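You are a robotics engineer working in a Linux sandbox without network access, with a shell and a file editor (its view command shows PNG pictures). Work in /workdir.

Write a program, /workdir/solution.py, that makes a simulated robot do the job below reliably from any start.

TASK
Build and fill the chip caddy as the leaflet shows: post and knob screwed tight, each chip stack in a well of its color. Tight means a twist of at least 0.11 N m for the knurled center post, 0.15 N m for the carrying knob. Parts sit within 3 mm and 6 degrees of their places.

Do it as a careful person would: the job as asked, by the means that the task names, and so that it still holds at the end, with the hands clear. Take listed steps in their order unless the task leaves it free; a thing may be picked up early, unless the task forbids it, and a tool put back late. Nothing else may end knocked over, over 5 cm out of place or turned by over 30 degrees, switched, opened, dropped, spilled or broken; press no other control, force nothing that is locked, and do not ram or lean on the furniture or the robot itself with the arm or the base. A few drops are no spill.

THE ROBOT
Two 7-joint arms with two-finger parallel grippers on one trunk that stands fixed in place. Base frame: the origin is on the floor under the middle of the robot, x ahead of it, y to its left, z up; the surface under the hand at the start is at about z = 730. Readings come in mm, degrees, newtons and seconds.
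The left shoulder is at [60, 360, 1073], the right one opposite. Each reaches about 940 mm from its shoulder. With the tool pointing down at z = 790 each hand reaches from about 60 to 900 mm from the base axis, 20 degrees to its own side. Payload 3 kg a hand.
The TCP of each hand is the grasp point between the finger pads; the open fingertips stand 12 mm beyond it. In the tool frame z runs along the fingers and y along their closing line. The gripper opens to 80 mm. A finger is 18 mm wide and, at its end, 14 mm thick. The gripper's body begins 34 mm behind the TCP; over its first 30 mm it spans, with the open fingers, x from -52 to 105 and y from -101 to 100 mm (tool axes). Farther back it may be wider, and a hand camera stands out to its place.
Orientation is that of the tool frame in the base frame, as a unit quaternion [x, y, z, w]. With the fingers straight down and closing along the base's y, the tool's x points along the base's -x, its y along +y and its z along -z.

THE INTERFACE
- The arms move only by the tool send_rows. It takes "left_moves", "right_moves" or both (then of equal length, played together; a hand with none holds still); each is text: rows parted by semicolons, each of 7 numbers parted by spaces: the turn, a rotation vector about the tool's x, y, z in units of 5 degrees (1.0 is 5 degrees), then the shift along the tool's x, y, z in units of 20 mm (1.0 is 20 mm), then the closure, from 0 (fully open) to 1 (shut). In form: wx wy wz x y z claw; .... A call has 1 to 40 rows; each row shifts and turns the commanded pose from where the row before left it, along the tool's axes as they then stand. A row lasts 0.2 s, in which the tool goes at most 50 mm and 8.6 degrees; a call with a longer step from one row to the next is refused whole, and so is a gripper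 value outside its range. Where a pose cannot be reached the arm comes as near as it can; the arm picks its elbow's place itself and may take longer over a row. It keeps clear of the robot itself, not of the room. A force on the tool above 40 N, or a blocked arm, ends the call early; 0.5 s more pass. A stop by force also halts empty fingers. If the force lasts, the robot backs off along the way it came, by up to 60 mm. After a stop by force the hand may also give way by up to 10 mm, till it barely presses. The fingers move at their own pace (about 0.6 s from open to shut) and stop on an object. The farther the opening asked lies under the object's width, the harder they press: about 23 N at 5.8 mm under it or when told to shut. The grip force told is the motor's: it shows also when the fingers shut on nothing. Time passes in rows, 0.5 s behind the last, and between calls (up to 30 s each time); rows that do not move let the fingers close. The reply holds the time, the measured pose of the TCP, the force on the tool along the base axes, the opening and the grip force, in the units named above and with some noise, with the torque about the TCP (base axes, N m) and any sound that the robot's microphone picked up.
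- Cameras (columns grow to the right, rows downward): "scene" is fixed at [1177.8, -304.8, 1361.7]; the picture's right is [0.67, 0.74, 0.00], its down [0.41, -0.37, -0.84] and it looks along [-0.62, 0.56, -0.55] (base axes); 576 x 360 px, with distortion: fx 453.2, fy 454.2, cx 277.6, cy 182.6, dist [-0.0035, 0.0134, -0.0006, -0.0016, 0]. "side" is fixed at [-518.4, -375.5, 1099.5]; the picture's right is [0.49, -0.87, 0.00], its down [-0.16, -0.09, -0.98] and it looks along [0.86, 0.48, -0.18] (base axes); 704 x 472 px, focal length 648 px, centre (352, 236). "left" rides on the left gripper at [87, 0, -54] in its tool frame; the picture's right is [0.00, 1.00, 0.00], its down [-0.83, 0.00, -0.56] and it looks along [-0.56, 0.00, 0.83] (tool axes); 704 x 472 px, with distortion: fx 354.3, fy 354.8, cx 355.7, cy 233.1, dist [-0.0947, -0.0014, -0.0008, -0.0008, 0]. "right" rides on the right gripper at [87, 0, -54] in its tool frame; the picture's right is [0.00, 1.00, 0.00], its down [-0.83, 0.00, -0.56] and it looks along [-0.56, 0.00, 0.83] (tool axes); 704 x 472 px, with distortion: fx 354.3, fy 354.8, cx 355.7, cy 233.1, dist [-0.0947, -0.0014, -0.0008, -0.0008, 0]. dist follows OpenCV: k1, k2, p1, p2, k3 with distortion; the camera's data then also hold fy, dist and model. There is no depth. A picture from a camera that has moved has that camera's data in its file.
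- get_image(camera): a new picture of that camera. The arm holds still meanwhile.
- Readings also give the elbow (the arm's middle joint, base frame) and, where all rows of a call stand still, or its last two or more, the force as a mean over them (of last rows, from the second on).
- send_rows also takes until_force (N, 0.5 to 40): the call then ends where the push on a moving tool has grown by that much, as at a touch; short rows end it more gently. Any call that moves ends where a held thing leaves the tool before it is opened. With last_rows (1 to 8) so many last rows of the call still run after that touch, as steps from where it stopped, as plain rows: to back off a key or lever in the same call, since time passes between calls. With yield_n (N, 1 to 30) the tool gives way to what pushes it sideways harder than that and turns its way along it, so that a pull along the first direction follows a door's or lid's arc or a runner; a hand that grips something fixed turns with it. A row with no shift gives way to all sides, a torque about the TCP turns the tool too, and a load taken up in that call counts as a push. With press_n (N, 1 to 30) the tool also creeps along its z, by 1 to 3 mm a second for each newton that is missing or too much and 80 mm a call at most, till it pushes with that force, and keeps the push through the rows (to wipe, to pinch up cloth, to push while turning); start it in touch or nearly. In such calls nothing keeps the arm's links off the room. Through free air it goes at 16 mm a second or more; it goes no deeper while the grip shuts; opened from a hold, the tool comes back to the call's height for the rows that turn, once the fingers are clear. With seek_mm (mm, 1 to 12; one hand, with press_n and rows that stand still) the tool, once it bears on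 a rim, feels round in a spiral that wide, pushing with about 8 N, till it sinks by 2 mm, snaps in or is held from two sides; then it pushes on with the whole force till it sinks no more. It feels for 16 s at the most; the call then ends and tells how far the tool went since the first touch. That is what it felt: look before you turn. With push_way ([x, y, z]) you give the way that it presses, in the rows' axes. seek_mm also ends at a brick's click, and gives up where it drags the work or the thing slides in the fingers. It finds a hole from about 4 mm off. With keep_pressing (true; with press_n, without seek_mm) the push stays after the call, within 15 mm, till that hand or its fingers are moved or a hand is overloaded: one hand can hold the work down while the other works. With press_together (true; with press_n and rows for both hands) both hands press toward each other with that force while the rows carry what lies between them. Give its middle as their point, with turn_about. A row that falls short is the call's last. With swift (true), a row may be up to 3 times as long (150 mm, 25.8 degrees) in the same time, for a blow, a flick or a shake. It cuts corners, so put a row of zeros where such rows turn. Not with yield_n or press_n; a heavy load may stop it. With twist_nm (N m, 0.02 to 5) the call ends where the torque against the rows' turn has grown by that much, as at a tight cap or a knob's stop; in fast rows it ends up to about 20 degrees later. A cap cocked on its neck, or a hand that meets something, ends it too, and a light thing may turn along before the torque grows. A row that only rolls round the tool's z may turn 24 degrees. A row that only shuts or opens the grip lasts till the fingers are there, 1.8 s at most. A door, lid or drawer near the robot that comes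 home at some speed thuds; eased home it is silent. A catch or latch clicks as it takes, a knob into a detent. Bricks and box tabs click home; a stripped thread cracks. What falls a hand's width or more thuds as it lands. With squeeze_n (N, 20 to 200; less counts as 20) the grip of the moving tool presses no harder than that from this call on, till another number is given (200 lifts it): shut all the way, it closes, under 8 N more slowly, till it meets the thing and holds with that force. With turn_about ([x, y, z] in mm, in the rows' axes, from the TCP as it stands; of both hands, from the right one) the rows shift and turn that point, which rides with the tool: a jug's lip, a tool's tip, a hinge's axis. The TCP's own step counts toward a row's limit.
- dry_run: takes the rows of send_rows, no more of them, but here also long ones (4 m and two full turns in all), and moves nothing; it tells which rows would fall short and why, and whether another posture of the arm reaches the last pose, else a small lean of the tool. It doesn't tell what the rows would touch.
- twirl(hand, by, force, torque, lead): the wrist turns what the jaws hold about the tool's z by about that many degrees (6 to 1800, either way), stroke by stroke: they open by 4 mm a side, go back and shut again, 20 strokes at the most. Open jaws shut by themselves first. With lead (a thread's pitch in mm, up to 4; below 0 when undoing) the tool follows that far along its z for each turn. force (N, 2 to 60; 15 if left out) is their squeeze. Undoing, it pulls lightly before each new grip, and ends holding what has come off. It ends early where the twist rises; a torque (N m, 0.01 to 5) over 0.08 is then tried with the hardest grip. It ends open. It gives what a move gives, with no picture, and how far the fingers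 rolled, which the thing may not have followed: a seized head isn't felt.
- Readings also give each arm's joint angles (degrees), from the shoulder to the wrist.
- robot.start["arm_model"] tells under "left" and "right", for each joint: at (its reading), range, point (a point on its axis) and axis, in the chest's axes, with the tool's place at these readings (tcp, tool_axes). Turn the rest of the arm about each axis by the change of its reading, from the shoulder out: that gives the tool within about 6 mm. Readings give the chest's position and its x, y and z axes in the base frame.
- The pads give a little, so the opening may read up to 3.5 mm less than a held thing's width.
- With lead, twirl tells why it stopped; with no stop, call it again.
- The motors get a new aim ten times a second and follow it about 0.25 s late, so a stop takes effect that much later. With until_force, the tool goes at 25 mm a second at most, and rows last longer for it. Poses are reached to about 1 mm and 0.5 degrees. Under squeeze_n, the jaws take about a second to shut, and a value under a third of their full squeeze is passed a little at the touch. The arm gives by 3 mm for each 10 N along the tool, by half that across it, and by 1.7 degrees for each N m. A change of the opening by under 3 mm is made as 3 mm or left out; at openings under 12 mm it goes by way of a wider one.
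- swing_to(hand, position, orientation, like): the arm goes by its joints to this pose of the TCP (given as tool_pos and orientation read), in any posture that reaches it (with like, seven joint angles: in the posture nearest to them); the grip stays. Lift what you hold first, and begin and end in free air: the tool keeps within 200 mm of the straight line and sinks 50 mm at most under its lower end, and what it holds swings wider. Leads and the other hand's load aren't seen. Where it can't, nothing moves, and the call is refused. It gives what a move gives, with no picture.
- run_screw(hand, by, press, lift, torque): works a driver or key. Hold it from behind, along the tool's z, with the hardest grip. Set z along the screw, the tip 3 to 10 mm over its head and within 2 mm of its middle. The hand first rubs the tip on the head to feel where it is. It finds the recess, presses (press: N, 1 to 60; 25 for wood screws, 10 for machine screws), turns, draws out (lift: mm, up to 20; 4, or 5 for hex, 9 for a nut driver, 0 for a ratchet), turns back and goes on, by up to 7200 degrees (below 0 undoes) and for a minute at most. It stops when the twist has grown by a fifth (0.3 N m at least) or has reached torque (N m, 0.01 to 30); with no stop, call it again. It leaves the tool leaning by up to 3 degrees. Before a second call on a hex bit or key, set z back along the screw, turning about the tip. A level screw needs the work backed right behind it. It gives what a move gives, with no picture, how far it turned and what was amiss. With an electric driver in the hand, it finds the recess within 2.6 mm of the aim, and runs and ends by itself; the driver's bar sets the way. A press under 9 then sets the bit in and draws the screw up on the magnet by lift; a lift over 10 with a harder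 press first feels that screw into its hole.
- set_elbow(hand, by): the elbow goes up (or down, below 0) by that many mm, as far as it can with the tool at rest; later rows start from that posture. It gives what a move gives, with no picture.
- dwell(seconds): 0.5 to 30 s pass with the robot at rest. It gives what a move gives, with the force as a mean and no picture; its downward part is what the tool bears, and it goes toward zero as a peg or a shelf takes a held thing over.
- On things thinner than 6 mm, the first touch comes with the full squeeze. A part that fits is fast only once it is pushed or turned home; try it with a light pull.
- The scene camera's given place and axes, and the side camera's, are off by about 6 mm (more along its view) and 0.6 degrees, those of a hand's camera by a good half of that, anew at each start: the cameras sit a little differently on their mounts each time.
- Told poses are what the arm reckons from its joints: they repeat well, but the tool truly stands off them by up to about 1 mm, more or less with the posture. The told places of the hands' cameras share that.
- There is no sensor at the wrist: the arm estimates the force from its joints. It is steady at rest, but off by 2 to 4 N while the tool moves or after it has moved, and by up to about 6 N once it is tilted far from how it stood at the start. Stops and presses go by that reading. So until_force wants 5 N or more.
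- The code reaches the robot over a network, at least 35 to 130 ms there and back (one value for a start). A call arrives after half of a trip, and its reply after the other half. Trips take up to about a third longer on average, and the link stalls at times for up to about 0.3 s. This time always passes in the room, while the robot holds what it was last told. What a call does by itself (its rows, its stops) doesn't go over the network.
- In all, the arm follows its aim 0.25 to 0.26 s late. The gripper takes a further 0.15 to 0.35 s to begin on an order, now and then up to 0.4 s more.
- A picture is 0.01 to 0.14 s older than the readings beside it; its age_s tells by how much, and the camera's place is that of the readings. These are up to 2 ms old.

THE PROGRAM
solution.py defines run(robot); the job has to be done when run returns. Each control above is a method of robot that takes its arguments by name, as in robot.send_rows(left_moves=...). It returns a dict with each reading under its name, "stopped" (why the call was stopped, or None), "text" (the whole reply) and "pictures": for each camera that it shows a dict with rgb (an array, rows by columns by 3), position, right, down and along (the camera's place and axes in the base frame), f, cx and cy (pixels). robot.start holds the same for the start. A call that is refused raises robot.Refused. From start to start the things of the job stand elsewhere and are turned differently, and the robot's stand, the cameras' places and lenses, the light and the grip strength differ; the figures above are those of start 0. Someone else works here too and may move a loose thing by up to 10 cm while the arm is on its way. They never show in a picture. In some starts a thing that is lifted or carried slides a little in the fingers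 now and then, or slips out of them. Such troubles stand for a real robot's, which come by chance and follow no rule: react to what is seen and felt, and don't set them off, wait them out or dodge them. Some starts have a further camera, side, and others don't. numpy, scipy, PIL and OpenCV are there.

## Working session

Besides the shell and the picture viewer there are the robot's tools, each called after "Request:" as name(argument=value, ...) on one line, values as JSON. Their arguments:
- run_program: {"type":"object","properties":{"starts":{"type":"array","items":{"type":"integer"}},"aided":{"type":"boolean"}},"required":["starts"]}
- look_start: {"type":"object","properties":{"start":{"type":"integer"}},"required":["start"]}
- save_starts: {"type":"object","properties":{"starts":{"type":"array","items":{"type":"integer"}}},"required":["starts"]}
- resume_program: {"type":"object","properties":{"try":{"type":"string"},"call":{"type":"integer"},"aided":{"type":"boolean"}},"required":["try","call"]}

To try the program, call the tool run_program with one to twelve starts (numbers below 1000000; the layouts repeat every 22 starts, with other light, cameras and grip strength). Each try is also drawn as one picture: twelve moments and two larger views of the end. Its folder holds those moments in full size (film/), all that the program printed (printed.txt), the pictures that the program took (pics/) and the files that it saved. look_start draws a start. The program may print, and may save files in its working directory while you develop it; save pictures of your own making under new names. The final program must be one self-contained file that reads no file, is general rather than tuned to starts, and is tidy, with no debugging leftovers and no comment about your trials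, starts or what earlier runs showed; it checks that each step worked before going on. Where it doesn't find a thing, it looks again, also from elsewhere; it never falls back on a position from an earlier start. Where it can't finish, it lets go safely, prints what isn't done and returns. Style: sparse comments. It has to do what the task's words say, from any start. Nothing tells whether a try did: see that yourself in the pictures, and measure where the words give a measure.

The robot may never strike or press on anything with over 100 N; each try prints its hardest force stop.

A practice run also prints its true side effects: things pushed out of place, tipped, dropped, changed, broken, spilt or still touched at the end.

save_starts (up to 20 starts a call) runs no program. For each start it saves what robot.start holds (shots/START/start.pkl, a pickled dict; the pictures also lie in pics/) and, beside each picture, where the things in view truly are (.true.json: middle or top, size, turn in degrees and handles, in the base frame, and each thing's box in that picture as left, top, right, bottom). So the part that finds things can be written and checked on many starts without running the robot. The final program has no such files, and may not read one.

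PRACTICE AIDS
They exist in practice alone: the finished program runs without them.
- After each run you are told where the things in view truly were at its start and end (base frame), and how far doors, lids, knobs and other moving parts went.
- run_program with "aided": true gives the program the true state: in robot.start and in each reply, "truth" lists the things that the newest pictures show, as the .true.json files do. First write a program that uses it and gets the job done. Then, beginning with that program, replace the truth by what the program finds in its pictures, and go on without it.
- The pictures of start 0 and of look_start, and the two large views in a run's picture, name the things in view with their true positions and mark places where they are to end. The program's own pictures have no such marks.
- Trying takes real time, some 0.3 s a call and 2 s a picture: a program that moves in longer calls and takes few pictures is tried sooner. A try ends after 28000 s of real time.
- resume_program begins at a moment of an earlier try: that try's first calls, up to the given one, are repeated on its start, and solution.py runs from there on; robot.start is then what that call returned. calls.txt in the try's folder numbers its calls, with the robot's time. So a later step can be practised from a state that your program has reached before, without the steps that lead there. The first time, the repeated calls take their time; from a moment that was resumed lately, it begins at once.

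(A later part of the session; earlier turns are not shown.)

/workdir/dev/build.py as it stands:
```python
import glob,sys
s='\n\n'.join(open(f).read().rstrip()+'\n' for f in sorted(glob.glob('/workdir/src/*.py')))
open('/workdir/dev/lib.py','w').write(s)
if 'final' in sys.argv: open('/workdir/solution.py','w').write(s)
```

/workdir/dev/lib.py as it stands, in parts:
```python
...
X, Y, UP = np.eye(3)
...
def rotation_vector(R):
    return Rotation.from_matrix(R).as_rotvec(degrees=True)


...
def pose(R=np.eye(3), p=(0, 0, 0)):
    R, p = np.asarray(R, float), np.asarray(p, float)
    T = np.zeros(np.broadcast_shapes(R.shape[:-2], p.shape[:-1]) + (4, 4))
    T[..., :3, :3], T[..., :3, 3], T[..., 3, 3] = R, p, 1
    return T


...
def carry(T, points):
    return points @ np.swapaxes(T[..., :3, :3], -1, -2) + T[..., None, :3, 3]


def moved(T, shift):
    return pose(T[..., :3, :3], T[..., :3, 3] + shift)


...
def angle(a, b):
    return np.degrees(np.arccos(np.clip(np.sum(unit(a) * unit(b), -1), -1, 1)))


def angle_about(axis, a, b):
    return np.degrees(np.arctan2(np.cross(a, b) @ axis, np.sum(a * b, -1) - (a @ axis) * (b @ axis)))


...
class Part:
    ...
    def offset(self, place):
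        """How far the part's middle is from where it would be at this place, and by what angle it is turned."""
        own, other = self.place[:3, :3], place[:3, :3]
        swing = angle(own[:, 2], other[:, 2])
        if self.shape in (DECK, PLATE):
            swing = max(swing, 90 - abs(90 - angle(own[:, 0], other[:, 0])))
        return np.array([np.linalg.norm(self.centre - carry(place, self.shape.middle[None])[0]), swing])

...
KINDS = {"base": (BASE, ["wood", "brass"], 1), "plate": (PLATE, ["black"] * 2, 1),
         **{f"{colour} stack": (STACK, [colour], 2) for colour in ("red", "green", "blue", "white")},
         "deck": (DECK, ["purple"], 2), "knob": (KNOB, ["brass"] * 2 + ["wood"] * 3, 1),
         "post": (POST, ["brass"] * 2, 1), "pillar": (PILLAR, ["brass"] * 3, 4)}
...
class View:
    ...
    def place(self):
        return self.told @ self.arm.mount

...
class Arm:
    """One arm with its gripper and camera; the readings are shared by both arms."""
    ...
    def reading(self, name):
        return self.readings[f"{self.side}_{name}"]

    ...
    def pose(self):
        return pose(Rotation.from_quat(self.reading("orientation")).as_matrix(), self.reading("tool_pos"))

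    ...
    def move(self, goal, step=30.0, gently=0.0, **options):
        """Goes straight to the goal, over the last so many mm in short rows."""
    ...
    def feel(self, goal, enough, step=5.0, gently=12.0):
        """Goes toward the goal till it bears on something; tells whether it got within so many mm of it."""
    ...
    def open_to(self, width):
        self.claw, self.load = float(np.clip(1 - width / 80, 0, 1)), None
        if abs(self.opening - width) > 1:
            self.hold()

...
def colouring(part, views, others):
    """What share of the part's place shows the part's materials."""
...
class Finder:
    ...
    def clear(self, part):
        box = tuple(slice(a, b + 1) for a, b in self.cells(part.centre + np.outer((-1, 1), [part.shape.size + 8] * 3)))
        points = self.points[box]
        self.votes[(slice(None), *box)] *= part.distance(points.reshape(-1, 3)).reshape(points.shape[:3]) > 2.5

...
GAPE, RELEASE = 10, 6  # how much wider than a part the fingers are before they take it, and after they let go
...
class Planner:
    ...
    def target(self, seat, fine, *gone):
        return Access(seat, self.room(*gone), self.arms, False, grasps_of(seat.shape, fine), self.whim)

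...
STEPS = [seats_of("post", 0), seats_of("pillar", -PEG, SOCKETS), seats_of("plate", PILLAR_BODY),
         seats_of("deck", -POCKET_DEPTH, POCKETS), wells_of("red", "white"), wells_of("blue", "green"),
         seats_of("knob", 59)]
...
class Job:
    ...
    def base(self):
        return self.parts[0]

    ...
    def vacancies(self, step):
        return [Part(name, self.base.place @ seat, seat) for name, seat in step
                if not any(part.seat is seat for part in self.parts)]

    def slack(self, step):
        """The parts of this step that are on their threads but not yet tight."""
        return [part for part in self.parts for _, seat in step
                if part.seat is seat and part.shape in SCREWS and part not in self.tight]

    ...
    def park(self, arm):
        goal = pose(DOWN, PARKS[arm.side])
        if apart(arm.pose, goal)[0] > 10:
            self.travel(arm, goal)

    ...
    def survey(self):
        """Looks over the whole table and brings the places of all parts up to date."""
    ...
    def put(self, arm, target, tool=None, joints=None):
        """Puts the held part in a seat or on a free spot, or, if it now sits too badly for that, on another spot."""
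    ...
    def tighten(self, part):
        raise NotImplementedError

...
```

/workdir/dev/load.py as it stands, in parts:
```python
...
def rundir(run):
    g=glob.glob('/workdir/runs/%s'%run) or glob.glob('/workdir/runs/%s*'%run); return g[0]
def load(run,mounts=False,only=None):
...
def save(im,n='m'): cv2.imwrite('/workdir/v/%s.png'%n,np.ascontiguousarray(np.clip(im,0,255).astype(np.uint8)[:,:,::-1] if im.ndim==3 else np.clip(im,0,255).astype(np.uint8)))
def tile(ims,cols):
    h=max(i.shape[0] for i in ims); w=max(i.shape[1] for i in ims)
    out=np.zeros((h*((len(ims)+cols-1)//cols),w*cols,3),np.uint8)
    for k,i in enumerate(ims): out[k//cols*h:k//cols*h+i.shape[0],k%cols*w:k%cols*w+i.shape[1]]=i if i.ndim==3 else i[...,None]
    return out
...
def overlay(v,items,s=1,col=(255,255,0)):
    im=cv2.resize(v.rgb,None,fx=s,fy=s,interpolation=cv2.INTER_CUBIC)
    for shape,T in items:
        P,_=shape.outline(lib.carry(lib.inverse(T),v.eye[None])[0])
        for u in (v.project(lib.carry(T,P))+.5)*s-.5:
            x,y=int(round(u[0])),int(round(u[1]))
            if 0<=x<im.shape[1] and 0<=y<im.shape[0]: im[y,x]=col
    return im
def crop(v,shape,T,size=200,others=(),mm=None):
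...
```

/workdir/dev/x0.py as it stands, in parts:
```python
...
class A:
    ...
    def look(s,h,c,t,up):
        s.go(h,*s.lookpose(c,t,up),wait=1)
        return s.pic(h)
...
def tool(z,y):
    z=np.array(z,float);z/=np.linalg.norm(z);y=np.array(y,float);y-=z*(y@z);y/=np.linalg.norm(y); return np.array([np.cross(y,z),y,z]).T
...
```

```bash
cd /workdir && cat >> src/70_job.py <<'E'

    def withdraw(self, arm):
        """Puts down what the hand holds, lets go, and lifts the hand clear."""
        if arm.load:
            try:
                self.put(arm, None)
            except Trouble:
                pass
        if arm.load:
            arm.feel(moved(arm.pose, (self.ground - arm.pose[2, 3]) * UP), 0)
        if arm.pose[2, 3] < (self.ground or 0) + 200:
            arm.open_to(min(arm.opening + RELEASE, 80))
            arm.move(moved(arm.pose, min(self.ground + 200 - arm.pose[2, 3], 90) * UP), 15)
        arm.open_to(80)

    def unfinished(self):
        return [step for step in STEPS if not self.parts or self.vacancies(step) or self.slack(step)]

    def build(self):
        """Works through the steps; after a setback it looks over the table anew."""
        informed, moves = self.terrain is not None, 0
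        while self.setbacks < 12 and moves < 70:
            try:
                if not informed:
                    self.survey()
                    informed = True
                if not self.unfinished():
                    return
                moves += 1
                self.advance(self.unfinished()[0])
            except Trouble as trouble:
                print(f"Setback: {trouble}.")
                informed = False
                self.setbacks += 1
                for arm in self.arms:
                    self.withdraw(arm)


def run(robot):
    job = Job(robot)
    job.build()
    for arm in job.arms:
        job.park(arm)
    for step in job.unfinished():
        print("Not done:", ", ".join(name for name, _ in step))
E
cat > dev/devtools.py <<'E'
import numpy as np, json, time, os, pickle, traceback
import lib
np.set_printoptions(suppress=True,precision=1,linewidth=170)
N=[0]
def log(*a):
    with open('log.txt','a') as f: print(*a,file=f)
def statics():
    d={'shape:'+k:getattr(lib,k) for k in('BASE','PLATE','POST','PILLAR','KNOB','STACK','DECK')}
    d.update({'seat:%d:%d'%(i,j):s for i,st in enumerate(lib.STEPS) for j,(_,s) in enumerate(st)}); return d
def dump(job,path):
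    ids={id(v):k for k,v in statics().items()}; ids[id(job.left.robot)]='robot'
    class P(pickle.Pickler):
        def persistent_id(s,o): return ids.get(id(o))
    rd=job.left.readings; pics=rd.pop('pictures'); ter=job.terrain; job.terrain=getattr(ter,'path',None)
    if ter is not None and job.terrain is None:
        ter.path=job.terrain=os.path.abspath('ter%d.pkl'%N[0]); pickle.dump(ter,open(ter.path,'wb'))
    P(open(path,'wb')).dump((job,N[0])); rd['pictures']=pics; job.terrain=ter
def restore(path,robot=None):
    d=statics(); d['robot']=robot
    class U(pickle.Unpickler):
        def persistent_load(s,k): return d[k]
    job,n=U(open(path,'rb')).load(); N[0]=n
    if job.terrain: job.terrain=pickle.load(open(job.terrain,'rb'))
    job.left.readings['pictures']={}
    if robot: job.left.readings.update(robot.start)
    return job
def six(T): return np.r_[T[:3,3],lib.rotation_vector(T[:3,:3])]
TRUTH=[]
def instrument():
    orig=lib.Arm.call
    def call(s,control,**a):
        t=time.time(); err=None; r=s.readings
        try: st=orig(s,control,**a)
        except lib.Trouble as e:
            err=e; st=str(e)
        if err is None or 'refused' not in st: N[0]+=1
        o={k:v for k,v in a.items() if not k.endswith('_moves') and k not in('like','orientation','hand','position','camera')}
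        n=sum(v.count(';')+1 for k,v in a.items() if k.endswith('_moves'))
        if control=='get_image':
            if 'truth' in r: TRUTH[:]=r['truth']
            with open('views.jsonl','a') as f: f.write(json.dumps(dict(n=N[0],side=s.side,opening=s.opening,camera=s.camera.tolist(),mount=s.mount.tolist(),white=None if s.white is None else s.white.tolist(),truth=r.get('truth')))+'\n')
            log(f" {N[0]} {s.side[0]} pic")
        else:
            extra=[x[:150] for x in r['text'].split('\n') if x and not x.startswith(('left_','right_','chest','time','left joints','right joints','stopped','truth'))]
            log(f" {N[0]} {s.side[0]} {control[:5]} n{n} {o or ''} t{r['time']:.0f} p={np.array(s.reading('tool_pos'))} F={s.reading('ft_force')} w={s.opening}/{s.reading('grip_force')} {(st or '')[:75]} {extra or ''} ({time.time()-t:.0f}s)")
        if err: raise err
        return st
    lib.Arm.call=call
    pic=lib.Arm.picture
    def picture(s):
        v=pic(s); v.n=N[0]; return v
    lib.Arm.picture=picture
    def note(kind,p,views,before,ok,others):
        tr=[np.array(x['centre'])-p.centre for x in TRUTH if 'centre' in x and x['name'].split()[-1]==p.name.split()[-1] or x['name']=='caddy base'==p.name]
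        e=min(tr,key=np.linalg.norm) if tr else ''
        col=lib.colouring(p,views,others) if views and all(v.arm.white is not None for v in views) else -1
        if len(views)<6 or not ok: log(f"   {kind} {p.name} {ok} q{p.quality:.2f} col{col:.2f} c={p.centre} tilt{p.tilt:.1f} moved={p.centre-lib.carry(before,p.shape.middle[None])[0]} {p.offset(before)[1]:.1f}deg err={e}")
        with open('fits.jsonl','a') as f: f.write(json.dumps(dict(kind=kind,name=p.name,views=[v.n for v in views],place=p.place.tolist(),before=before.tolist(),q=p.quality))+'\n')
    J=lib.Job
    def wrap(name,fn):
        o=getattr(J,name); setattr(J,name,lambda s,*a,**k:fn(o,s,*a,**k))
    def is_there(o,s,p,views,d):
        b=p.place; ok=o(s,p,views,d); note('there',p,views,b,ok,s.parts); return ok
    def is_seated(o,s,p,views):
        b=s.base.place@p.seat; ok=o(s,p,views); note('seated',p,views,b,ok,s.parts); return ok
    def track_caddy(o,s,views,d):
        p=s.guide; b=p.place; ok=o(s,views,d); note('caddy',p,views,b,ok,s.parts); return ok
    def track_load(o,s,view):
        p=view.arm.load; b=p.place; o(s,view); note('load',p,[view],b,True,s.parts)
    def take(o,s,t):
        g=t.grasp
        log(f"TAKE {t.part.name} {t.part.centre} tilt{t.part.tilt:.0f} {t.arm.side} cost{t.cost:.1f} lean{lib.angle_about(lib.Y,-lib.UP,g[:3,2]):.0f} h{(g@[0,0,3.5,1])[2]:.0f} tilts {lib.angle(t.pick[:3,2],-lib.UP):.0f}/{lib.angle(t.put[:3,2],-lib.UP):.0f} -> {'seat' if t.target.seat is not None else 'spot'} {t.target.centre}")
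        return o(s,t)
    def lower(o,s,arm,tool,*a):
        ok=o(s,arm,tool,*a); log(f"   LOWER {ok} off={arm.pose[:3,3]-tool[:3,3]}"); return ok
    def advance(o,s,step):
        dump(s,'ck%d.pkl'%N[0]); log('CHECKPOINT',N[0],'clock %.0f'%(time.time()-T0))
        if STOP(s,step): raise Stop
        try: return o(s,step)
        except lib.Trouble as e:
            log('TROUBLE',e,[f.name for f in traceback.extract_tb(e.__traceback__) if 'lib' in f.filename]); raise
    def withdraw(o,s,arm):
        if s.setbacks>MAXSET[0]: raise Stop
        return o(s,arm)
    for k,f in dict(is_there=is_there,is_seated=is_seated,track_caddy=track_caddy,track_load=track_load,take=take,lower=lower,advance=advance,withdraw=withdraw).items(): wrap(k,f)
class Stop(Exception): pass
T0=time.time(); MAXSET=[3]
def STOP(s,step): return False
E
cat > dev/look.py <<'E'
"""look.py RUN n1 n2 ... : pictures of these calls with the fits made on them"""
from load import *
from lib import *
run=sys.argv[1]; args=sys.argv[2:]; zoom='z' in args; ns=[int(a) for a in args if a!='z']
vs,_=load(run,mounts=True,only=ns); fits=[json.loads(l) for l in open(rundir(run)+'/fits.jsonl')]
meta={m['n']:m for m in map(json.loads,open(rundir(run)+'/views.jsonl'))}
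ims=[]
for v in vs:
    v.arm.mount=np.array(meta[v.n]['mount'])
    fs=[f for f in fits if v.n in f['views'] and len(f['views'])<6]
    it=[(KINDS[f['name']][0],np.array(f['place'])) for f in fs]
    if zoom:
        it.sort(key=lambda x:x[0].size); ims.append(crop(v,*it[0],470,it[1:],mm=it[0][0].size*1.5))
    else: ims.append(overlay(v,it,col=(0,255,255)))
save(tile(ims,min(len(ims),3 if zoom else 2)))
E
python3 dev/build.py
cat > solution.py <<'E'
import sys; sys.path.insert(0,'/workdir/dev')
import lib, devtools as D
def run(robot):
    D.instrument(); D.MAXSET[0]=1
    D.STOP=lambda s,step: not s.vacancies(step)
    try: lib.run(robot)
    except D.Stop: print('stopped at',D.N[0])
E
sleep 400; cat /tmp/p1.txt /tmp/p2.txt | grep -v "^    .*:" | cut -c1-130
```

```text
== 22
   post [544.  27. 751.] t90 l c7.5 lean-45 h34 tilts 45/45 -> seat 5s
   green stack [856.  95. 781.] t0 l c6.1 lean-15 h70 tilts 15/15 -> seat 0s
   knob [670.  77. 758.] t89 l c12.3 lean61 h54 tilts 29/61 -> seat 3s
== 23
   post [758. -35. 752.] t74 r c6.8 lean100 h18 tilts 26/10 -> [524.  60. 751.] t90 6s
   pillar [717. -30. 747.] t89 r c6.9 lean58 h25 tilts 31/58 -> seat 0s
   knob [836. -39. 752.] t70 r c5.5 lean115 h54 tilts 45/25 -> [344.  24. 758.] t90 4s
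== 24
   FAIL there is no way to bring the pillar to its place [array([ 698., -114.,  738.])]
   white stack [ 609. -150.  751.] t89 l c6.0 lean-58 h76 tilts 31/58 -> seat 0s
   green stack [853.  16. 781.] t0 l c3.8 lean30 h64 tilts 30/30 -> [356. -24. 781.] t0 2s
== 25
   pillar [713.  26. 765.] t0 l c2.0 lean0 h37 tilts 0/0 -> [272. -96. 756.] t0 8s
   post [749.  24. 751.] t90 l c2.7 lean-90 h26 tilts 0/0 -> [476. -84. 742.] t90 6s
   post [476. -84. 742.] t90 l c7.1 lean61 h34 tilts 29/61 -> seat 4s
   pillar [627. -76. 737.] t90 l c7.6 lean-51 h37 tilts 39/51 -> seat 6s
   pillar [799.  74. 765.] t0 l c8.9 lean61 h37 tilts 61/61 -> seat 1s
   white stack [ 762. -104.  750.] t90 r c7.9 lean58 h70 tilts 32/58 -> seat 12s
   green stack [846.  63. 781.] t0 l c6.6 lean-15 h76 tilts 15/15 -> seat 0s
   knob [864. -11. 752.] t69 r c6.8 lean-15 h54 tilts 54/15 -> seat 0s
== 26
   post [671. -97. 742.] t90 l c11.3 lean61 h34 tilts 29/61 -> seat 4s
   white stack [745.  -5. 781.] t0 l c2.0 lean0 h70 tilts 0/0 -> [524.  48. 781.] t0 7s
   knob [831. -62. 751.] t70 r c5.3 lean100 h54 tilts 31/10 -> [512. -84. 749.] t90 10s
   pillar [862.   0. 756.] t0 r c10.2 lean55 h37 tilts 55/55 -> [692.  48. 765.] t0 3s
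   FAIL there is no way to bring the pillar to its place [array([690., -59., 740.])]
   red stack [917. 133. 750.] t90 l c11.1 lean58 h54 tilts 33/58 -> [368.  12. 781.] t0 11s
== 27
   pillar [711.  86. 765.] t0 l c1.4 lean15 h31 tilts 15/15 -> [272.  12. 756.] t0 8s
   post [772.  87. 751.] t90 l c5.6 lean115 h18 tilts 25/26 -> [536. 156. 751.] t90 6s
   pillar [671.  67. 746.] t90 l c6.3 lean58 h31 tilts 32/58 -> seat 0s
   knob [860. 129. 750.] t92 l c5.4 lean115 h54 tilts 23/25 -> [392. 120. 758.] t90 4s
== 28
   white stack [749.  76. 781.] t0 l c1.5 lean0 h64 tilts 0/0 -> [284. -84. 772.] t0 7s
   post [724.  21. 752.] t90 l c5.1 lean-90 h34 tilts 8/0 -> [476. -84. 742.] t90 5s
   post [476. -84. 742.] t90 l c7.1 lean61 h34 tilts 29/61 -> seat 4s
   pillar [595. -61. 738.] t89 r c9.0 lean-51 h37 tilts 40/51 -> seat 7s
   pillar [656. -62. 738.] t91 r c10.5 lean61 h31 tilts 30/61 -> seat 7s
   knob [807.  20. 756.] t80 l c3.9 lean115 h54 tilts 35/25 -> [380.  24. 758.] t90 4s
== 29
   post [649.  14. 753.] t87 l c4.1 lean100 h26 tilts 15/10 -> [452. -84. 742.] t90 6s
   post [452. -84. 742.] t90 r c8.2 lean61 h34 tilts 29/61 -> seat 5s
== 30
   knob [741.  16. 751.] t93 r c5.7 lean-45 h54 tilts 48/45 -> [284. -24. 763.] t0 2s
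   post [767.  48. 752.] t92 r c8.3 lean-115 h18 tilts 24/25 -> [788. -24. 743.] t90 5s
   post [788. -24. 743.] t90 l c10.9 lean61 h34 tilts 29/61 -> seat 6s
   pillar [519.  -8. 739.] t92 l c10.9 lean61 h31 tilts 27/61 -> seat 8s
== 31
   post [610.  53. 751.] t90 l c7.5 lean115 h18 tilts 25/25 -> [284. -36. 742.] t90 7s
   post [284. -36. 742.] t90 l c6.1 lean61 h34 tilts 29/61 -> seat 2s
   pillar [615. -10. 737.] t91 r c9.5 lean-51 h37 tilts 40/51 -> seat 5s
   blue stack [918. 364. 750.] t90 l c6.7 lean-58 h64 tilts 32/58 -> [380.  72. 780.] t0 2s
== 32
   pillar [638. -61. 737.] t89 r c8.6 lean-51 h37 tilts 40/51 -> seat 8s
   knob [814. -52. 751.] t69 l c8.7 lean55 h54 tilts 24/55 -> seat 3s
== 33
   post [756. -36. 743.] t88 r c3.9 lean115 h18 tilts 27/25 -> [428. -84. 742.] t90 7s
   post [428. -84. 742.] t90 l c6.4 lean61 h34 tilts 29/61 -> seat 2s
   pillar [651. -60. 737.] t91 r c6.8 lean-51 h37 tilts 40/51 -> seat 2s
   blue stack [925. 312. 750.] t90 l c6.5 lean61 h64 tilts 29/61 -> [380.  24. 780.] t0 12s
   knob [857. -45. 751.] t69 r c9.0 lean-90 h54 tilts 30/0 -> [380.  24. 758.] t90 4s
== 34
   post [570. -92. 742.] t90 l c10.2 lean58 h26 tilts 32/58 -> seat 4s
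   pillar [622. -68. 737.] t89 r c6.2 lean-51 h37 tilts 40/51 -> seat 3s
   pillar [773. -61. 738.] t91 r c8.7 lean-51 h37 tilts 40/51 -> seat 6s
   pillar [506. -61. 738.] t88 l c14.0 lean-45 h37 tilts 47/45 -> seat 6s
   knob [736.   9. 756.] t80 l c7.3 lean61 h54 tilts 20/61 -> seat 2s
== 35
   post [742. -24. 752.] t90 r c7.0 lean100 h26 tilts 24/10 -> [428. -84. 742.] t90 7s
   post [428. -84. 742.] t90 l c6.4 lean61 h34 tilts 29/61 -> seat 2s
   pillar [592.  46. 746.] t90 l c6.2 lean-51 h37 tilts 39/51 -> seat 2s
== 36
   post [635. -39. 751.] t90 r c16.5 lean61 h34 tilts 36/61 -> seat 7s
   green stack [745.   7. 781.] t0 l c1.9 lean0 h70 tilts 0/0 -> [524.  60. 781.] t0 7s
   pillar [843. -21. 765.] t0 l c8.3 lean30 h37 tilts 30/30 -> seat 5s
   white stack [915. 223. 763.] t71 l c4.0 lean-80 h54 tilts 29/10 -> [404.  24. 759.] t90 11s
   white stack [404.  24. 759.] t90 l c3.4 lean-45 h54 tilts 45/45 -> [332.  24. 781.] t0 2s
   blue stack [809. 361. 774.] t45 l c6.0 lean-58 h70 tilts 13/58 -> [404.  24. 781.] t0 13s
== 37
   post [563.  22. 751.] t89 l c11.0 lean61 h34 tilts 28/61 -> seat 4s
   pillar [536. -64. 737.] t91 r c6.4 lean-51 h37 tilts 40/51 -> seat 2s
   deck [279. 385. 741.] t91 l c9.4 lean58 h82 tilts 31/58 -> [440.  36. 784.] t0 2s
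   green stack [ 691. -107.  750.] t90 r c6.8 lean-58 h70 tilts 32/58 -> seat 0s
   blue stack [857. 383. 751.] t89 l c10.1 lean-61 h70 tilts 31/61 -> [380.  24. 781.] t0 11s
== 38
   post [628.  59. 743.] t88 l c4.7 lean90 h18 tilts 15/0 -> [476.  24. 742.] t90 5s
   post [476.  24. 742.] t90 l c7.8 lean58 h26 tilts 33/58 -> seat 3s
   pillar [746.  38. 737.] t90 r c7.5 lean-51 h37 tilts 39/51 -> seat 7s
   knob [612. 115. 758.] t88 l c4.4 lean115 h54 tilts 27/25 -> [380. 132. 758.] t90 4s
== 39
   post [613.  62. 751.] t90 l c6.8 lean-90 h18 tilts 0/0 -> [452. -24. 742.] t90 7s
   post [452. -24. 742.] t90 l c6.7 lean61 h34 tilts 29/61 -> seat 2s
   pillar [688. -15. 737.] t91 r c9.1 lean-51 h37 tilts 40/51 -> seat 6s
   deck [308. 402. 745.] t85 r c9.2 lean45 h68 tilts 41/45 -> seat 4s
   blue stack [928. 376. 750.] t90 l c10.4 lean61 h76 tilts 29/61 -> seat 13s
== 40
   post [596. -88. 751.] t92 r c10.1 lean58 h34 tilts 35/58 -> seat 4s
   pillar [ 525. -110.  738.] t92 r c10.3 lean-51 h37 tilts 41/51 -> seat 8s
   blue stack [731. -63. 781.] t0 r c2.0 lean0 h64 tilts 0/0 -> [ 476. -132.  772.] t0 9s
   pillar [ 807. -111.  738.] t89 r c5.9 lean80 h37 tilts 11/10 -> [ 272. -144.  737.] t90 4s
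   pillar [ 272. -144.  737.] t90 l c15.7 lean-45 h25 tilts 45/45 -> seat 5s
   deck [315. 289. 782.] t17 l c3.6 lean15 h68 tilts 2/15 -> [356. -12. 784.] t0 2s
   green stack [ 676. -149.  751.] t89 r c11.4 lean55 h70 tilts 34/55 -> seat 14s
   green stack [ 675. -149.  751.] t89 r c4.7 lean-45 h42 tilts 44/45 -> [356. -24. 781.] t0 14s
   knob [578. -22. 760.] t93 l c3.4 lean115 h54 tilts 23/25 -> [356. -24. 758.] t90 5s
== 41
   post [701.  26. 752.] t89 r c10.4 lean55 h34 tilts 35/55 -> seat 4s
   pillar [699. -67. 738.] t90 r c3.1 lean-90 h25 tilts 0/0 -> [548.   0. 747.] t90 6s
   pillar [548.   0. 747.] t90 l c6.5 lean61 h25 tilts 29/61 -> seat 3s
   white stack [843. 251. 781.] t0 l c2.2 lean15 h70 tilts 15/15 -> [284. -84. 772.] t0 6s
   red stack [825. 149. 781.] t0 l c2.5 lean-15 h54 tilts 15/15 -> [536.  60. 781.] t0 5s
   deck [319. 348. 746.] t86 r c9.5 lean45 h68 tilts 42/45 -> seat 3s
   blue stack [ 636. -102.  751.] t90 l c4.7 lean-58 h70 tilts 32/58 -> [380.  24. 781.] t0 2s
== 42
   white stack [751. 176. 782.] t0 l c1.3 lean0 h70 tilts 0/0 -> [536. 156. 782.] t0 3s
   knob [823. 102. 772.] t0 l c2.6 lean30 h54 tilts 30/30 -> [440.  24. 763.] t0 2s
   post [739. 112. 752.] t90 l c6.6 lean-80 h34 tilts 12/10 -> [572.  24. 743.] t90 6s
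   post [572.  24. 743.] t90 l c8.1 lean61 h34 tilts 29/61 -> seat 4s
== 43
   post [506. -58. 742.] t90 l c6.9 lean-90 h26 tilts 0/0 -> [524.  60. 751.] t90 7s
   post [524.  60. 751.] t90 l c6.4 lean58 h26 tilts 32/58 -> seat 0s
   pillar [597. -22. 746.] t91 l c9.6 lean61 h31 tilts 28/61 -> seat 2s
   white stack [ 790. -106.  750.] t90 r c8.5 lean58 h70 tilts 32/58 -> seat 13s
   blue stack [931. 308. 750.] t90 l c11.8 lean58 h70 tilts 32/58 -> seat 14s
   knob [875.   0. 751.] t70 r c6.8 lean-30 h54 tilts 40/30 -> seat 0s
```

Request:
run_program(starts=[22,23,37], aided=true)

```text
start 22: the program ran to its end; ended at 124 s after 71 calls; force stops 0; side effects: none; picture: runs/014_start22/film.png
truly, at the start (base frame, mm): caddy base middle [588.0, 255.0, 755.0], turned 0.0 degrees; brass pillar middle [779.0, 6.0, 755.0], turned 14.0 degrees; brass pillar middle [650.0, 22.0, 764.0], turned 4.0 degrees; brass pillar middle [740.0, 20.0, 764.0], turned -178.0 degrees; brass pillar middle [743.0, 82.0, 764.0], turned 49.0 degrees; guide plate middle [370.0, 127.0, 751.0], turned 0.0 degrees; white chip stack middle [852.0, 267.0, 780.0], turned -54.0 degrees; red chip stack middle [751.0, 343.0, 780.0], turned 47.0 degrees; green chip stack middle [855.0, 96.0, 780.0], turned 84.0 degrees; blue chip stack middle [751.0, 199.0, 780.0], turned 141.0 degrees; white chip stack middle [751.0, 127.0, 780.0], turned -172.0 degrees; red chip stack middle [824.0, 199.0, 780.0], turned -125.0 degrees; green chip stack middle [751.0, 271.0, 780.0], turned -78.0 degrees; blue chip stack middle [857.0, 367.0, 780.0], turned -3.0 degrees; purple card deck middle [295.0, 358.0, 783.0], turned 157.0 degrees; purple card deck middle [411.0, 320.0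, 783.0], turned 0.0 degrees
truly, at the end (base frame, mm): caddy base middle [587.0, 255.0, 755.0], turned 0.0 degrees; brass pillar middle [779.0, 6.0, 755.0], turned 14.0 degrees; brass pillar middle [650.0, 22.0, 764.0], turned 4.0 degrees; brass pillar middle [740.0, 20.0, 764.0], turned -178.0 degrees; brass pillar middle [743.0, 82.0, 764.0], turned 50.0 degrees; guide plate middle [370.0, 127.0, 751.0], turned 0.0 degrees; white chip stack middle [852.0, 267.0, 780.0], turned -54.0 degrees; red chip stack middle [751.0, 343.0, 780.0], turned 47.0 degrees; green chip stack middle [855.0, 96.0, 780.0], turned 84.0 degrees; blue chip stack middle [751.0, 199.0, 780.0], turned 141.0 degrees; white chip stack middle [751.0, 127.0, 780.0], turned -172.0 degrees; red chip stack middle [824.0, 199.0, 780.0], turned -125.0 degrees; green chip stack middle [751.0, 271.0, 780.0], turned -78.0 degrees; blue chip stack middle [857.0, 367.0, 780.0], turned -3.0 degrees; purple card deck middle [295.0, 358.0, 783.0], turned 157.0 degrees; purple card deck middle [411.0, 320.0, 783.0], turned 0.0 degrees
stopped at 71

start 23: the program ran to its end; ended at 260 s after 150 calls; force stops 0; side effects: none; picture: runs/014_start23/film.png
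truly, at the start (base frame, mm): caddy base middle [588.0, 205.0, 755.0], turned 0.0 degrees; brass pillar middle [676.0, -31.0, 764.0], turned -48.0 degrees; brass pillar middle [540.0, -23.0, 764.0], turned -44.0 degrees; brass pillar middle [673.0, 7.0, 764.0], turned -137.0 degrees; brass pillar middle [717.0, -30.0, 746.0], turned -176.0 degrees; guide plate middle [370.0, 77.0, 751.0], turned 0.0 degrees; white chip stack middle [824.0, 221.0, 780.0], turned 0.0 degrees; red chip stack middle [751.0, 293.0, 780.0], turned 47.0 degrees; green chip stack middle [843.0, 81.0, 780.0], turned 14.0 degrees; blue chip stack middle [751.0, 149.0, 780.0], turned 141.0 degrees; white chip stack middle [751.0, 77.0, 780.0], turned -172.0 degrees; red chip stack middle [824.0, 149.0, 780.0], turned -125.0 degrees; green chip stack middle [751.0, 221.0, 780.0], turned -78.0 degrees; blue chip stack middle [824.0, 293.0, 780.0], turned -31.0 degrees; purple card deck middle [313.0, 270.0, 783.0], turned 0.0 degrees; purple card deck middle [333.0, 222.0, 783.0], turned -39.0 degrees
truly, at the end (base frame, mm): caddy base middle [588.0, 205.0, 755.0], turned 0.0 degrees; brass pillar middle [676.0, -31.0, 764.0], turned -48.0 degrees; brass pillar middle [540.0, -23.0, 764.0], turned -44.0 degrees; brass pillar middle [673.0, 7.0, 764.0], turned -137.0 degrees; brass pillar middle [717.0, -30.0, 746.0], turned -176.0 degrees; guide plate middle [370.0, 77.0, 751.0], turned 0.0 degrees; white chip stack middle [824.0, 221.0, 780.0], turned 0.0 degrees; red chip stack middle [751.0, 293.0, 780.0], turned 47.0 degrees; green chip stack middle [843.0, 81.0, 780.0], turned 14.0 degrees; blue chip stack middle [751.0, 149.0, 780.0], turned 141.0 degrees; white chip stack middle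 [751.0, 77.0, 780.0], turned -172.0 degrees; red chip stack middle [824.0, 149.0, 780.0], turned -125.0 degrees; green chip stack middle [751.0, 221.0, 780.0], turned -78.0 degrees; blue chip stack middle [824.0, 293.0, 780.0], turned -31.0 degrees; purple card deck middle [313.0, 270.0, 783.0], turned 0.0 degrees; purple card deck middle [333.0, 222.0, 783.0], turned -39.0 degrees
Setback: swing_to was refused: it found no way there; nothing moved.
Setback: the post slipped out of the hand.
stopped at 148

start 37: the program ran to its end; ended at 217 s after 121 calls; force stops 0; side effects: cc post is still touched; picture: runs/014_start37/film.png
truly, at the start (base frame, mm): caddy base middle [590.0, 199.0, 755.0], turned -1.0 degrees; brass pillar middle [536.0, -65.0, 737.0], turned 16.0 degrees; brass pillar middle [604.0, -5.0, 764.0], turned -3.0 degrees; brass pillar middle [805.0, 2.0, 764.0], turned -102.0 degrees; brass pillar middle [781.0, -43.0, 764.0], turned -94.0 degrees; guide plate middle [369.0, 76.0, 751.0], turned -1.0 degrees; white chip stack middle [847.0, 211.0, 780.0], turned 7.0 degrees; red chip stack middle [755.0, 283.0, 780.0], turned 46.0 degrees; green chip stack middle [690.0, -107.0, 749.0], turned -6.0 degrees; blue chip stack middle [752.0, 139.0, 780.0], turned 140.0 degrees; white chip stack middle [750.0, 67.0, 780.0], turned -173.0 degrees; red chip stack middle [825.0, 137.0, 780.0], turned -126.0 degrees; green chip stack middle [753.0, 211.0, 780.0], turned -79.0 degrees; blue chip stack middle [857.0, 382.0, 749.0], turned 3.0 degrees; purple card deck middle [317.0, 270.0, 783.0], turned -1.0 degrees; purple card deck middle [279.0, 385.0, 739.0], turned -169.0 degrees
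truly, at the end (base frame, mm): caddy base middle [590.0, 199.0, 755.0], turned -1.0 degrees; brass pillar middle [536.0, -65.0, 737.0], turned 16.0 degrees; brass pillar middle [604.0, -5.0, 764.0], turned -3.0 degrees; brass pillar middle [805.0, 2.0, 764.0], turned -102.0 degrees; brass pillar middle [781.0, -43.0, 764.0], turned -94.0 degrees; guide plate middle [369.0, 76.0, 751.0], turned -1.0 degrees; white chip stack middle [847.0, 211.0, 780.0], turned 7.0 degrees; red chip stack middle [755.0, 283.0, 780.0], turned 46.0 degrees; green chip stack middle [690.0, -107.0, 749.0], turned -6.0 degrees; blue chip stack middle [752.0, 139.0, 780.0], turned 140.0 degrees; white chip stack middle [750.0, 67.0, 780.0], turned -173.0 degrees; red chip stack middle [825.0, 137.0, 780.0], turned -126.0 degrees; green chip stack middle [753.0, 211.0, 780.0], turned -79.0 degrees; blue chip stack middle [857.0, 382.0, 749.0], turned 3.0 degrees; purple card deck middle [317.0, 270.0, 783.0], turned -1.0 degrees; purple card deck middle [279.0, 385.0, 739.0], turned -169.0 degrees
Setback: the post slipped out of the hand.
Setback: swing_to was refused: it found no way there; nothing moved.
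stopped at 120
```

```bash
cd /workdir
for s in 22 23 37; do echo == $s; sed -n '/CHECKPOINT/,$p' runs/014_start$s/log.txt | grep -v " pic$" | cut -c1-200 | awk '/TROUBLE/{c++} {if(c==0||/TROUBLE|TAKE|load|LOWER|there post/) print}' | head -45; done
```

```text
== 22
CHECKPOINT 50 clock 170
TAKE post [544.4  26.8 751.8] tilt90 left cost7.9 lean55 h34 tilts 35/55 -> seat [588.1 254.3 794.6]
 51 r swing n0  t93 p=[ 380.  -449.5 1100.1] F=[-1.2, 0.4, -0.4] w=79.9/0.1   (21s)
 52 l swing n0  t99 p=[544.5  24.8 831.3] F=[-0.9, -1.3, -0.1] w=79.9/0.0   (6s)
   there post True q0.71 col0.89 c=[543.9  25.9 752. ] tilt89.6 moved=[-0.6 -1.   0.2] 0.7deg err=
 54 l send_ n1  t100 p=[543.4  24.5 832.3] F=[-1.5, 2.5, 0.0] w=33.5/0.1   (1s)
 55 l send_ n20 {'until_force': 6} t105 p=[543.3  23.7 761.6] F=[-0.2, -1.1, 0.8] w=33.5/0.0   (3s)
 56 l send_ n1  t106 p=[543.2  23.6 761.4] F=[-0.1, -1.6, 1.2] w=23.2/20.7   (2s)
 57 l send_ n4  t107 p=[543.1  24.2 797.1] F=[0.1, -0.2, -1.6] w=23.2/21.1   (2s)
   load post True q0.85 col0.95 c=[542.9  25.  786.2] tilt89.6 moved=[-0.9 -1.4 -1.5] 0.1deg err=
 59 l send_ n2  t108 p=[543.   24.6 855.5] F=[0.1, 1.4, -3.9] w=23.2/21.0   (1s)
 60 l swing n0  t114 p=[579.  249.3 856.5] F=[-1.6, -1.6, -0.9] w=23.2/20.9   (6s)
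 61 l send_ n1  t114 p=[580.7 249.3 829.2] F=[-1.8, -1.6, 0.1] w=23.2/20.8   (2s)
   load post True q0.89 col0.95 c=[589.4 254.8 827.5] tilt0.5 moved=[-0.8  0.2 -0.8] 0.2deg err=
   caddy base True q0.78 col0.45 c=[587.3 253.8 755.8] tilt0.0 moved=[-0.8 -0.6 -0.8] 0.0deg err=[ 0.7  1.2 -0.8]
 63 l send_ n1  t115 p=[577.4 248.3 811.5] F=[-1.0, -0.4, -2.4] w=23.2/20.9   (1s)
 64 l send_ n1  t116 p=[577.3 248.9 812.1] F=[-1.7, -0.2, -2.6] w=23.2/20.9   (1s)
 65 l send_ n1  t117 p=[578.4 248.5 812.2] F=[-2.7, -1.5, -2.9] w=23.2/21.2   (1s)
 66 l send_ n1  t117 p=[577.3 249.2 811.9] F=[-1.5, -2.3, -2.4] w=23.2/21.2   (1s)
 67 l send_ n13 {'until_force': 6} t120 p=[577.6 248.4 801.5] F=[-2.1, -0.9, 0.0] w=23.2/21.5 stopped in row 8 (left hand): the force on the tool changed by as much as w  (4s)
   LOWER True off=[-0.1 -0.2  6.4]
 68 l send_ n1  t121 p=[577.6 248.4 801.5] F=[-2.1, -1.0, 0.6] w=29.2/0.0   (3s)
 69 l send_ n5  t123 p=[577.  248.7 871.6] F=[-2.5, -1.6, 0.2] w=29.2/0.1   (2s)
 70 l send_ n1  t124 p=[577.1 248.5 871.7] F=[-2.7, -1.6, 0.3] w=79.9/0.0   (1s)
   caddy base True q0.79 col0.58 c=[586.5 253.7 755.9] tilt0.0 moved=[-0.8 -0.1  0.1] 0.0deg err=[ 0.5  1.3 -0.9]
   seated post True q0.91 col0.95 c=[586.5 253.8 800. ] tilt0.0 moved=[0.  0.1 6.1] 0.0deg err=
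CHECKPOINT 71 clock 239
== 23
CHECKPOINT 50 clock 158
TAKE post [758.3 -34.9 751.8] tilt73 right cost7.0 lean-90 h26 tilts 17/0 -> spot [524.   60.  751.5]
 51 r swing n0  t89 p=[759.7 -46.2 828.7] F=[-0.7, -0.5, 1.6] w=80.0/0.0   (17s)
   there post True q0.80 col0.92 c=[757.3 -34.6 751.8] tilt73.4 moved=[-1.   0.4 -0. ] 0.7deg err=
 53 r send_ n1  t91 p=[759.5 -45.7 830.6] F=[-0.3, -0.4, 1.3] w=33.2/0.2   (1s)
 54 r send_ n20 {'until_force': 6} t96 p=[759.3 -45.5 759.9] F=[-0.8, -0.3, 0.3] w=33.2/0.0   (3s)
 55 r send_ n1  t97 p=[759.2 -45.6 759.8] F=[-1.4, -0.9, 0.5] w=22.5/43.2   (2s)
 56 r send_ n4  t98 p=[759.3 -45.1 794.7] F=[-1.8, -1.4, 0.0] w=22.5/42.9   (3s)
   load post True q0.86 col0.90 c=[756.5 -35.6 785.1] tilt74.3 moved=[-0.9 -1.5 -1.6] 1.0deg err=
 58 r send_ n3  t99 p=[759.4 -45.4 855.9] F=[-1.0, -0.1, -0.2] w=22.5/42.7   (2s)
 59 r swing n0  t101 p=[529.7  54.  855.9] F=[-0.7, -0.6, -1.5] w=22.5/42.9   (3s)
 60 r send_ n3  t102 p=[530.6  54.8 782.3] F=[-0.9, -0.8, -0.6] w=22.5/43.1   (2s)
   load post True q0.87 col0.92 c=[525.6  58.8 770.5] tilt90.8 moved=[0.3 0.1 0.2] 0.4deg err=
 62 r send_ n1  t103 p=[529.   55.6 766.3] F=[-0.2, -0.7, 1.0] w=22.5/42.4   (1s)
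 63 r send_ n1  t104 p=[529.3  56.6 767.4] F=[-0.4, -0.4, -1.1] w=22.5/43.3   (1s)
 64 r send_ n1  t105 p=[528.9  55.8 766.8] F=[-0.3, -0.3, -0.9] w=22.5/43.0   (1s)
 65 r send_ n1  t106 p=[529.6  56.8 767.4] F=[0.3, 0.2, -2.3] w=22.5/43.2   (1s)
 66 r send_ n6 {'until_force': 6} t108 p=[528.7  56.2 762.2] F=[-0.2, -0.4, 1.2] w=22.5/43.3 stopped in row 6 (right hand): the force on the tool changed by as much as   (3s)
   LOWER True off=[-0.5  0.1 -0.9]
 67 r send_ n1  t109 p=[528.6  56.2 762.2] F=[-0.1, -0.4, 1.2] w=28.5/0.1   (3s)
 68 r send_ n5  t110 p=[528.6  55.9 831.7] F=[-0.6, -0.4, 0.5] w=28.5/0.0   (2s)
 69 r send_ n1  t112 p=[528.7  55.9 831.8] F=[-0.9, -0.3, 0.6] w=80.0/0.1   (1s)
   there post False q0.16 col0.57 c=[523.6  60.1 750.6] tilt90.2 moved=[0. 0. 0.] 0.0deg err=
 71 r swing n0  t113 p=[523.7  60.1 875.6] F=[0.6, -0.2, -0.7] w=80.0/0.0   (1s)
 73 r swing n0  t116 p=[523.9  59.9 875.4] F=[-0.1, -0.8, 0.0] w=80.0/0.1   (3s)
 75 r swing n0  t122 p=[523.4  59.6 875.8] F=[-0.2, 0.2, -0.1] w=80.0/0.0   (5s)
   there post True q0.70 col0.96 c=[517.4  55.5 751.6] tilt89.7 moved=[-6.2 -4.6  1.1] 0.6deg err=
CHECKPOINT 76 clock 236
TAKE post [517.4  55.5 751.6] tilt90 left cost7.3 lean61 h34 tilts 29/61 -> seat [587.6 204.8 794.3]
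 77 r swing n0  t132 p=[ 380.1 -449.6 1099.9] F=[0.1, -1.0, 0.5] w=80.0/0.1   (9s)
 78 l swing n0  t134 p=[ 480.   197.7 1060.9] F=[-0.2, 1.2, 1.2] w=80.0/0.0   (3s)
 79 l swing n0  t138 p=[516.4  56.1 831.3] F=[1.1, -1.4, 2.4] w=80.0/0.1   (3s)
   there post True q0.81 col0.68 c=[519.8  55.8 751.6] tilt89.8 moved=[ 2.4  0.3 -0. ] 0.1deg err=
 81 l send_ n1  t140 p=[518.9  56.8 832.1] F=[-0.3, -1.5, 1.2] w=33.2/0.1   (1s)
 82 l send_ n20 {'until_force': 6} t144 p=[519.6  56.1 762.1] F=[1.0, -0.9, 0.8] w=33.2/0.1   (6s)
 83 l send_ n1  t145 p=[519.6  56.1 762.1] F=[1.1, -1.0, 0.8] w=23.0/43.0   (2s)
 84 l send_ n4  t147 p=[519.2  56.5 797. ] F=[-0.1, -0.6, -3.0] w=23.0/42.4   (3s)
   load post True q0.93 col0.85 c=[520.9  56.5 786.1] tilt89.5 moved=[ 1.5  0.3 -0.4] 0.6deg err=
 85 l swing n0  t147 p=[519.2  56.5 797. ] F=[-0.1, -0.6, -3.0] w=23.0/42.4 swing_to was refused: it found no way there; nothing moved ['taken'] (1s)
TROUBLE swing_to was refused: it found no way there; nothing moved ['advance', 'put', 'travel', 'swing', 'call']
   there post False q0.19 col0.22 c=[520.7  56.2 751.2] tilt89.6 moved=[0. 0. 0.] 0.0deg err=
TAKE post [507.   46.2 751.5] tilt90 left cost7.9 lean61 h34 tilts 29/61 -> seat [587.8 205.1 794.8]
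   there post True q0.75 col0.65 c=[509.   46.1 751.8] tilt89.4 moved=[ 2.  -0.1  0.3] 1.1deg err=
   load post True q0.89 col0.87 c=[510.9  45.9 785.8] tilt89.1 moved=[ 1.9  0.4 -0.8] 0.8deg err=
TROUBLE the post slipped out of the hand ['advance', 'put', 'travel', 'go', 'move', 'send', 'call']
== 37
CHECKPOINT 50 clock 166
TAKE post [563.5  22.1 751.1] tilt90 left cost12.2 lean61 h34 tilts 29/61 -> seat [590.2 199.2 793.6]
 51 r swing n0  t96 p=[ 379.8 -450.3 1100.2] F=[-0.4, -0.9, 0.2] w=80.0/0.0   (19s)
 52 l swing n0  t99 p=[561.9  21.6 909.6] F=[-1.7, 1.0, 0.7] w=80.0/0.0   (3s)
 53 l send_ n3  t101 p=[561.9  21.6 831.3] F=[-0.2, -2.0, -0.2] w=80.0/0.1   (1s)
   there post True q0.85 col0.80 c=[563.3  22.3 750.8] tilt89.9 moved=[-0.1  0.2 -0.2] 0.4deg err=
 55 l send_ n1  t102 p=[562.8  23.2 831.4] F=[-0.6, -2.0, -1.2] w=33.4/0.1   (1s)
 56 l send_ n20 {'until_force': 6} t107 p=[562.9  21.9 763.1] F=[-2.5, 0.0, -1.0] w=33.2/0.1 stopped in row 20 (left hand): the force on the tool changed by as much as   (6s)
 57 l send_ n1  t108 p=[562.8  21.8 763. ] F=[-2.7, -0.3, -1.1] w=22.6/19.8   (3s)
 58 l send_ n4  t110 p=[561.7  21.8 797.8] F=[-0.3, 0.9, -0.7] w=22.6/20.0   (3s)
   load post True q0.85 col0.86 c=[561.6  22.4 785.1] tilt89.4 moved=[-0.6  0.1 -0.5] 0.8deg err=
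 60 l send_ n2  t111 p=[562.1  22.1 855.2] F=[-1.5, -0.6, -2.3] w=22.6/19.9   (2s)
 61 l swing n0  t116 p=[573.6 170.2 836.9] F=[-5.1, -0.5, 1.1] w=0.0/14.6 the post slipped out of the hand  (6s)
TROUBLE the post slipped out of the hand ['advance', 'put', 'travel', 'swing', 'call']
   there post False q0.13 col0.05 c=[582.7 178.4 834.1] tilt12.0 moved=[0. 0. 0.] 0.0deg err=
TAKE post [537.4 197.2 772.6] tilt90 left cost6.9 lean58 h34 tilts 32/58 -> seat [590.2 199.3 793.5]
   there post True q0.75 col0.78 c=[537.4 196.1 772.5] tilt90.3 moved=[ 0.1 -1.1 -0.1] 0.2deg err=
   load post True q0.89 col0.95 c=[536.3 197.6 807.4] tilt90.7 moved=[-0.3  1.7  0.3] 0.4deg err=
TROUBLE swing_to was refused: it found no way there; nothing moved ['advance', 'put', 'travel', 'swing', 'call']
```

```bash
cd /workdir && sed -n '/^ 85 l/,$p' runs/014_start23/log.txt | grep -v " pic$" | cut -c1-190 | awk 'NR<8'; echo ...; tail -14 runs/014_start23/log.txt | cut -c1-190; grep -n "slip\|left the\|leaves" runs/014_start*/calls.txt | head; tail -4 runs/014_start23/calls.txt | cut -c1-300; ls runs/014_start23 runs/014_start23/film; sed -n 60,62p runs/014_start37/calls.txt | cut -c1-400
```

```text
   load post True q0.93 col0.85 c=[520.9  56.5 786.1] tilt89.5 moved=[ 1.5  0.3 -0.4] 0.6deg err=
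 85 l swing n0  t147 p=[519.2  56.5 797. ] F=[-0.1, -0.6, -3.0] w=23.0/42.4 swing_to was refused: it found no way there; nothing moved ['taken'] (1s)
TROUBLE swing_to was refused: it found no way there; nothing moved ['advance', 'put', 'travel', 'swing', 'call']
 85 l swing n0  t147 p=[519.2  56.5 797. ] F=[-0.1, -0.6, -3.0] w=23.0/42.4 swing_to was refused: it found no way there; nothing moved ['taken'] (1s)
 86 l send_ n19 {'until_force': 6} t149 p=[519.4  56.  762.1] F=[1.0, 0.2, 2.2] w=22.8/43.4 stopped in row 9 (left hand): the force on the tool changed by as much as w  (5s)
 87 l send_ n12 {'until_force': 6} t150 p=[519.3  56.1 762.1] F=[0.7, 0.3, 1.5] w=22.8/43.1 stopped in row 2 (left hand): the force on the tool changed by as much as w  (2s)
 88 l send_ n1  t152 p=[519.2  56.  762.1] F=[0.9, -0.6, 0.3] w=29.0/0.2   (2s)
...
 138 r swing n0  t240 p=[ 379.8 -450.4 1099.5] F=[0.5, -2.1, 1.4] w=80.0/0.1   (17s)
 139 l swing n0  t242 p=[ 479.9  198.  1060.8] F=[-0.7, -0.9, 2.5] w=79.5/0.1   (2s)
 140 l swing n0  t246 p=[506.6  47.1 831.4] F=[1.4, 1.4, 1.0] w=79.5/0.1   (4s)
 141 l pic
   there post True q0.75 col0.65 c=[509.   46.1 751.8] tilt89.4 moved=[ 2.  -0.1  0.3] 1.1deg err=
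 142 l send_ n1  t247 p=[507.9  46.7 831.5] F=[-1.7, -1.3, 0.4] w=33.0/0.0   (1s)
 143 l send_ n20 {'until_force': 6} t252 p=[507.4  47.2 763. ] F=[-1.2, -1.3, 3.3] w=33.0/0.0   (3s)
 144 l send_ n1  t253 p=[507.5  47.3 763.1] F=[-1.1, -1.4, 3.5] w=23.0/43.4   (1s)
 145 l send_ n4  t254 p=[507.5  46.7 797.9] F=[-0.7, -0.1, -1.5] w=23.0/43.5   (3s)
 146 l pic
   load post True q0.89 col0.87 c=[510.9  45.9 785.8] tilt89.1 moved=[ 1.9  0.4 -0.8] 0.8deg err=
 147 l swing n0  t258 p=[ 584.   195.2 1060.8] F=[0.3, -0.5, -2.7] w=23.0/43.3   (6s)
 148 l send_ n8  t260 p=[584.8 197.1 875.8] F=[2.4, -0.3, 0.2] w=0.0/33.3 the post slipped out of the hand ['heard: thud'] (2s)
TROUBLE the post slipped out of the hand ['advance', 'put', 'travel', 'go', 'move', 'send', 'call']
145 254.2 s send_rows
146 254.2 s get_image
147 258.5 s swing_to
148 260.2 s send_rows
runs/014_start23:
calls.txt
ck137.pkl
ck50.pkl
ck76.pkl
film
film.png
fits.jsonl
log.txt
pics
printed.txt
solution.py
ter137.pkl
ter50.pkl
views.jsonl

runs/014_start23/film:
00_0s.png
01_12s.png
02_30s.png
03_44s.png
04_56s.png
05_101s.png
06_116s.png
07_147s.png
08_167s.png
09_189s.png
10_240s.png
11_260s.png
60 111.0 s send_rows
61 115.6 s swing_to
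62 116.8 s send_rows
```

```bash
cd /workdir/dev && python3 look.py 014_start37 59 54 && cp ../v/m.png ../v/a.png && python3 look.py 014_start22 62 58 && python3 - <<'E'
import cv2,numpy as np
a=cv2.imread('/workdir/v/a.png'); b=cv2.imread('/workdir/v/m.png'); cv2.imwrite('/workdir/v/m.png',np.vstack([a,b]))
E
```

```text
(no output)
```

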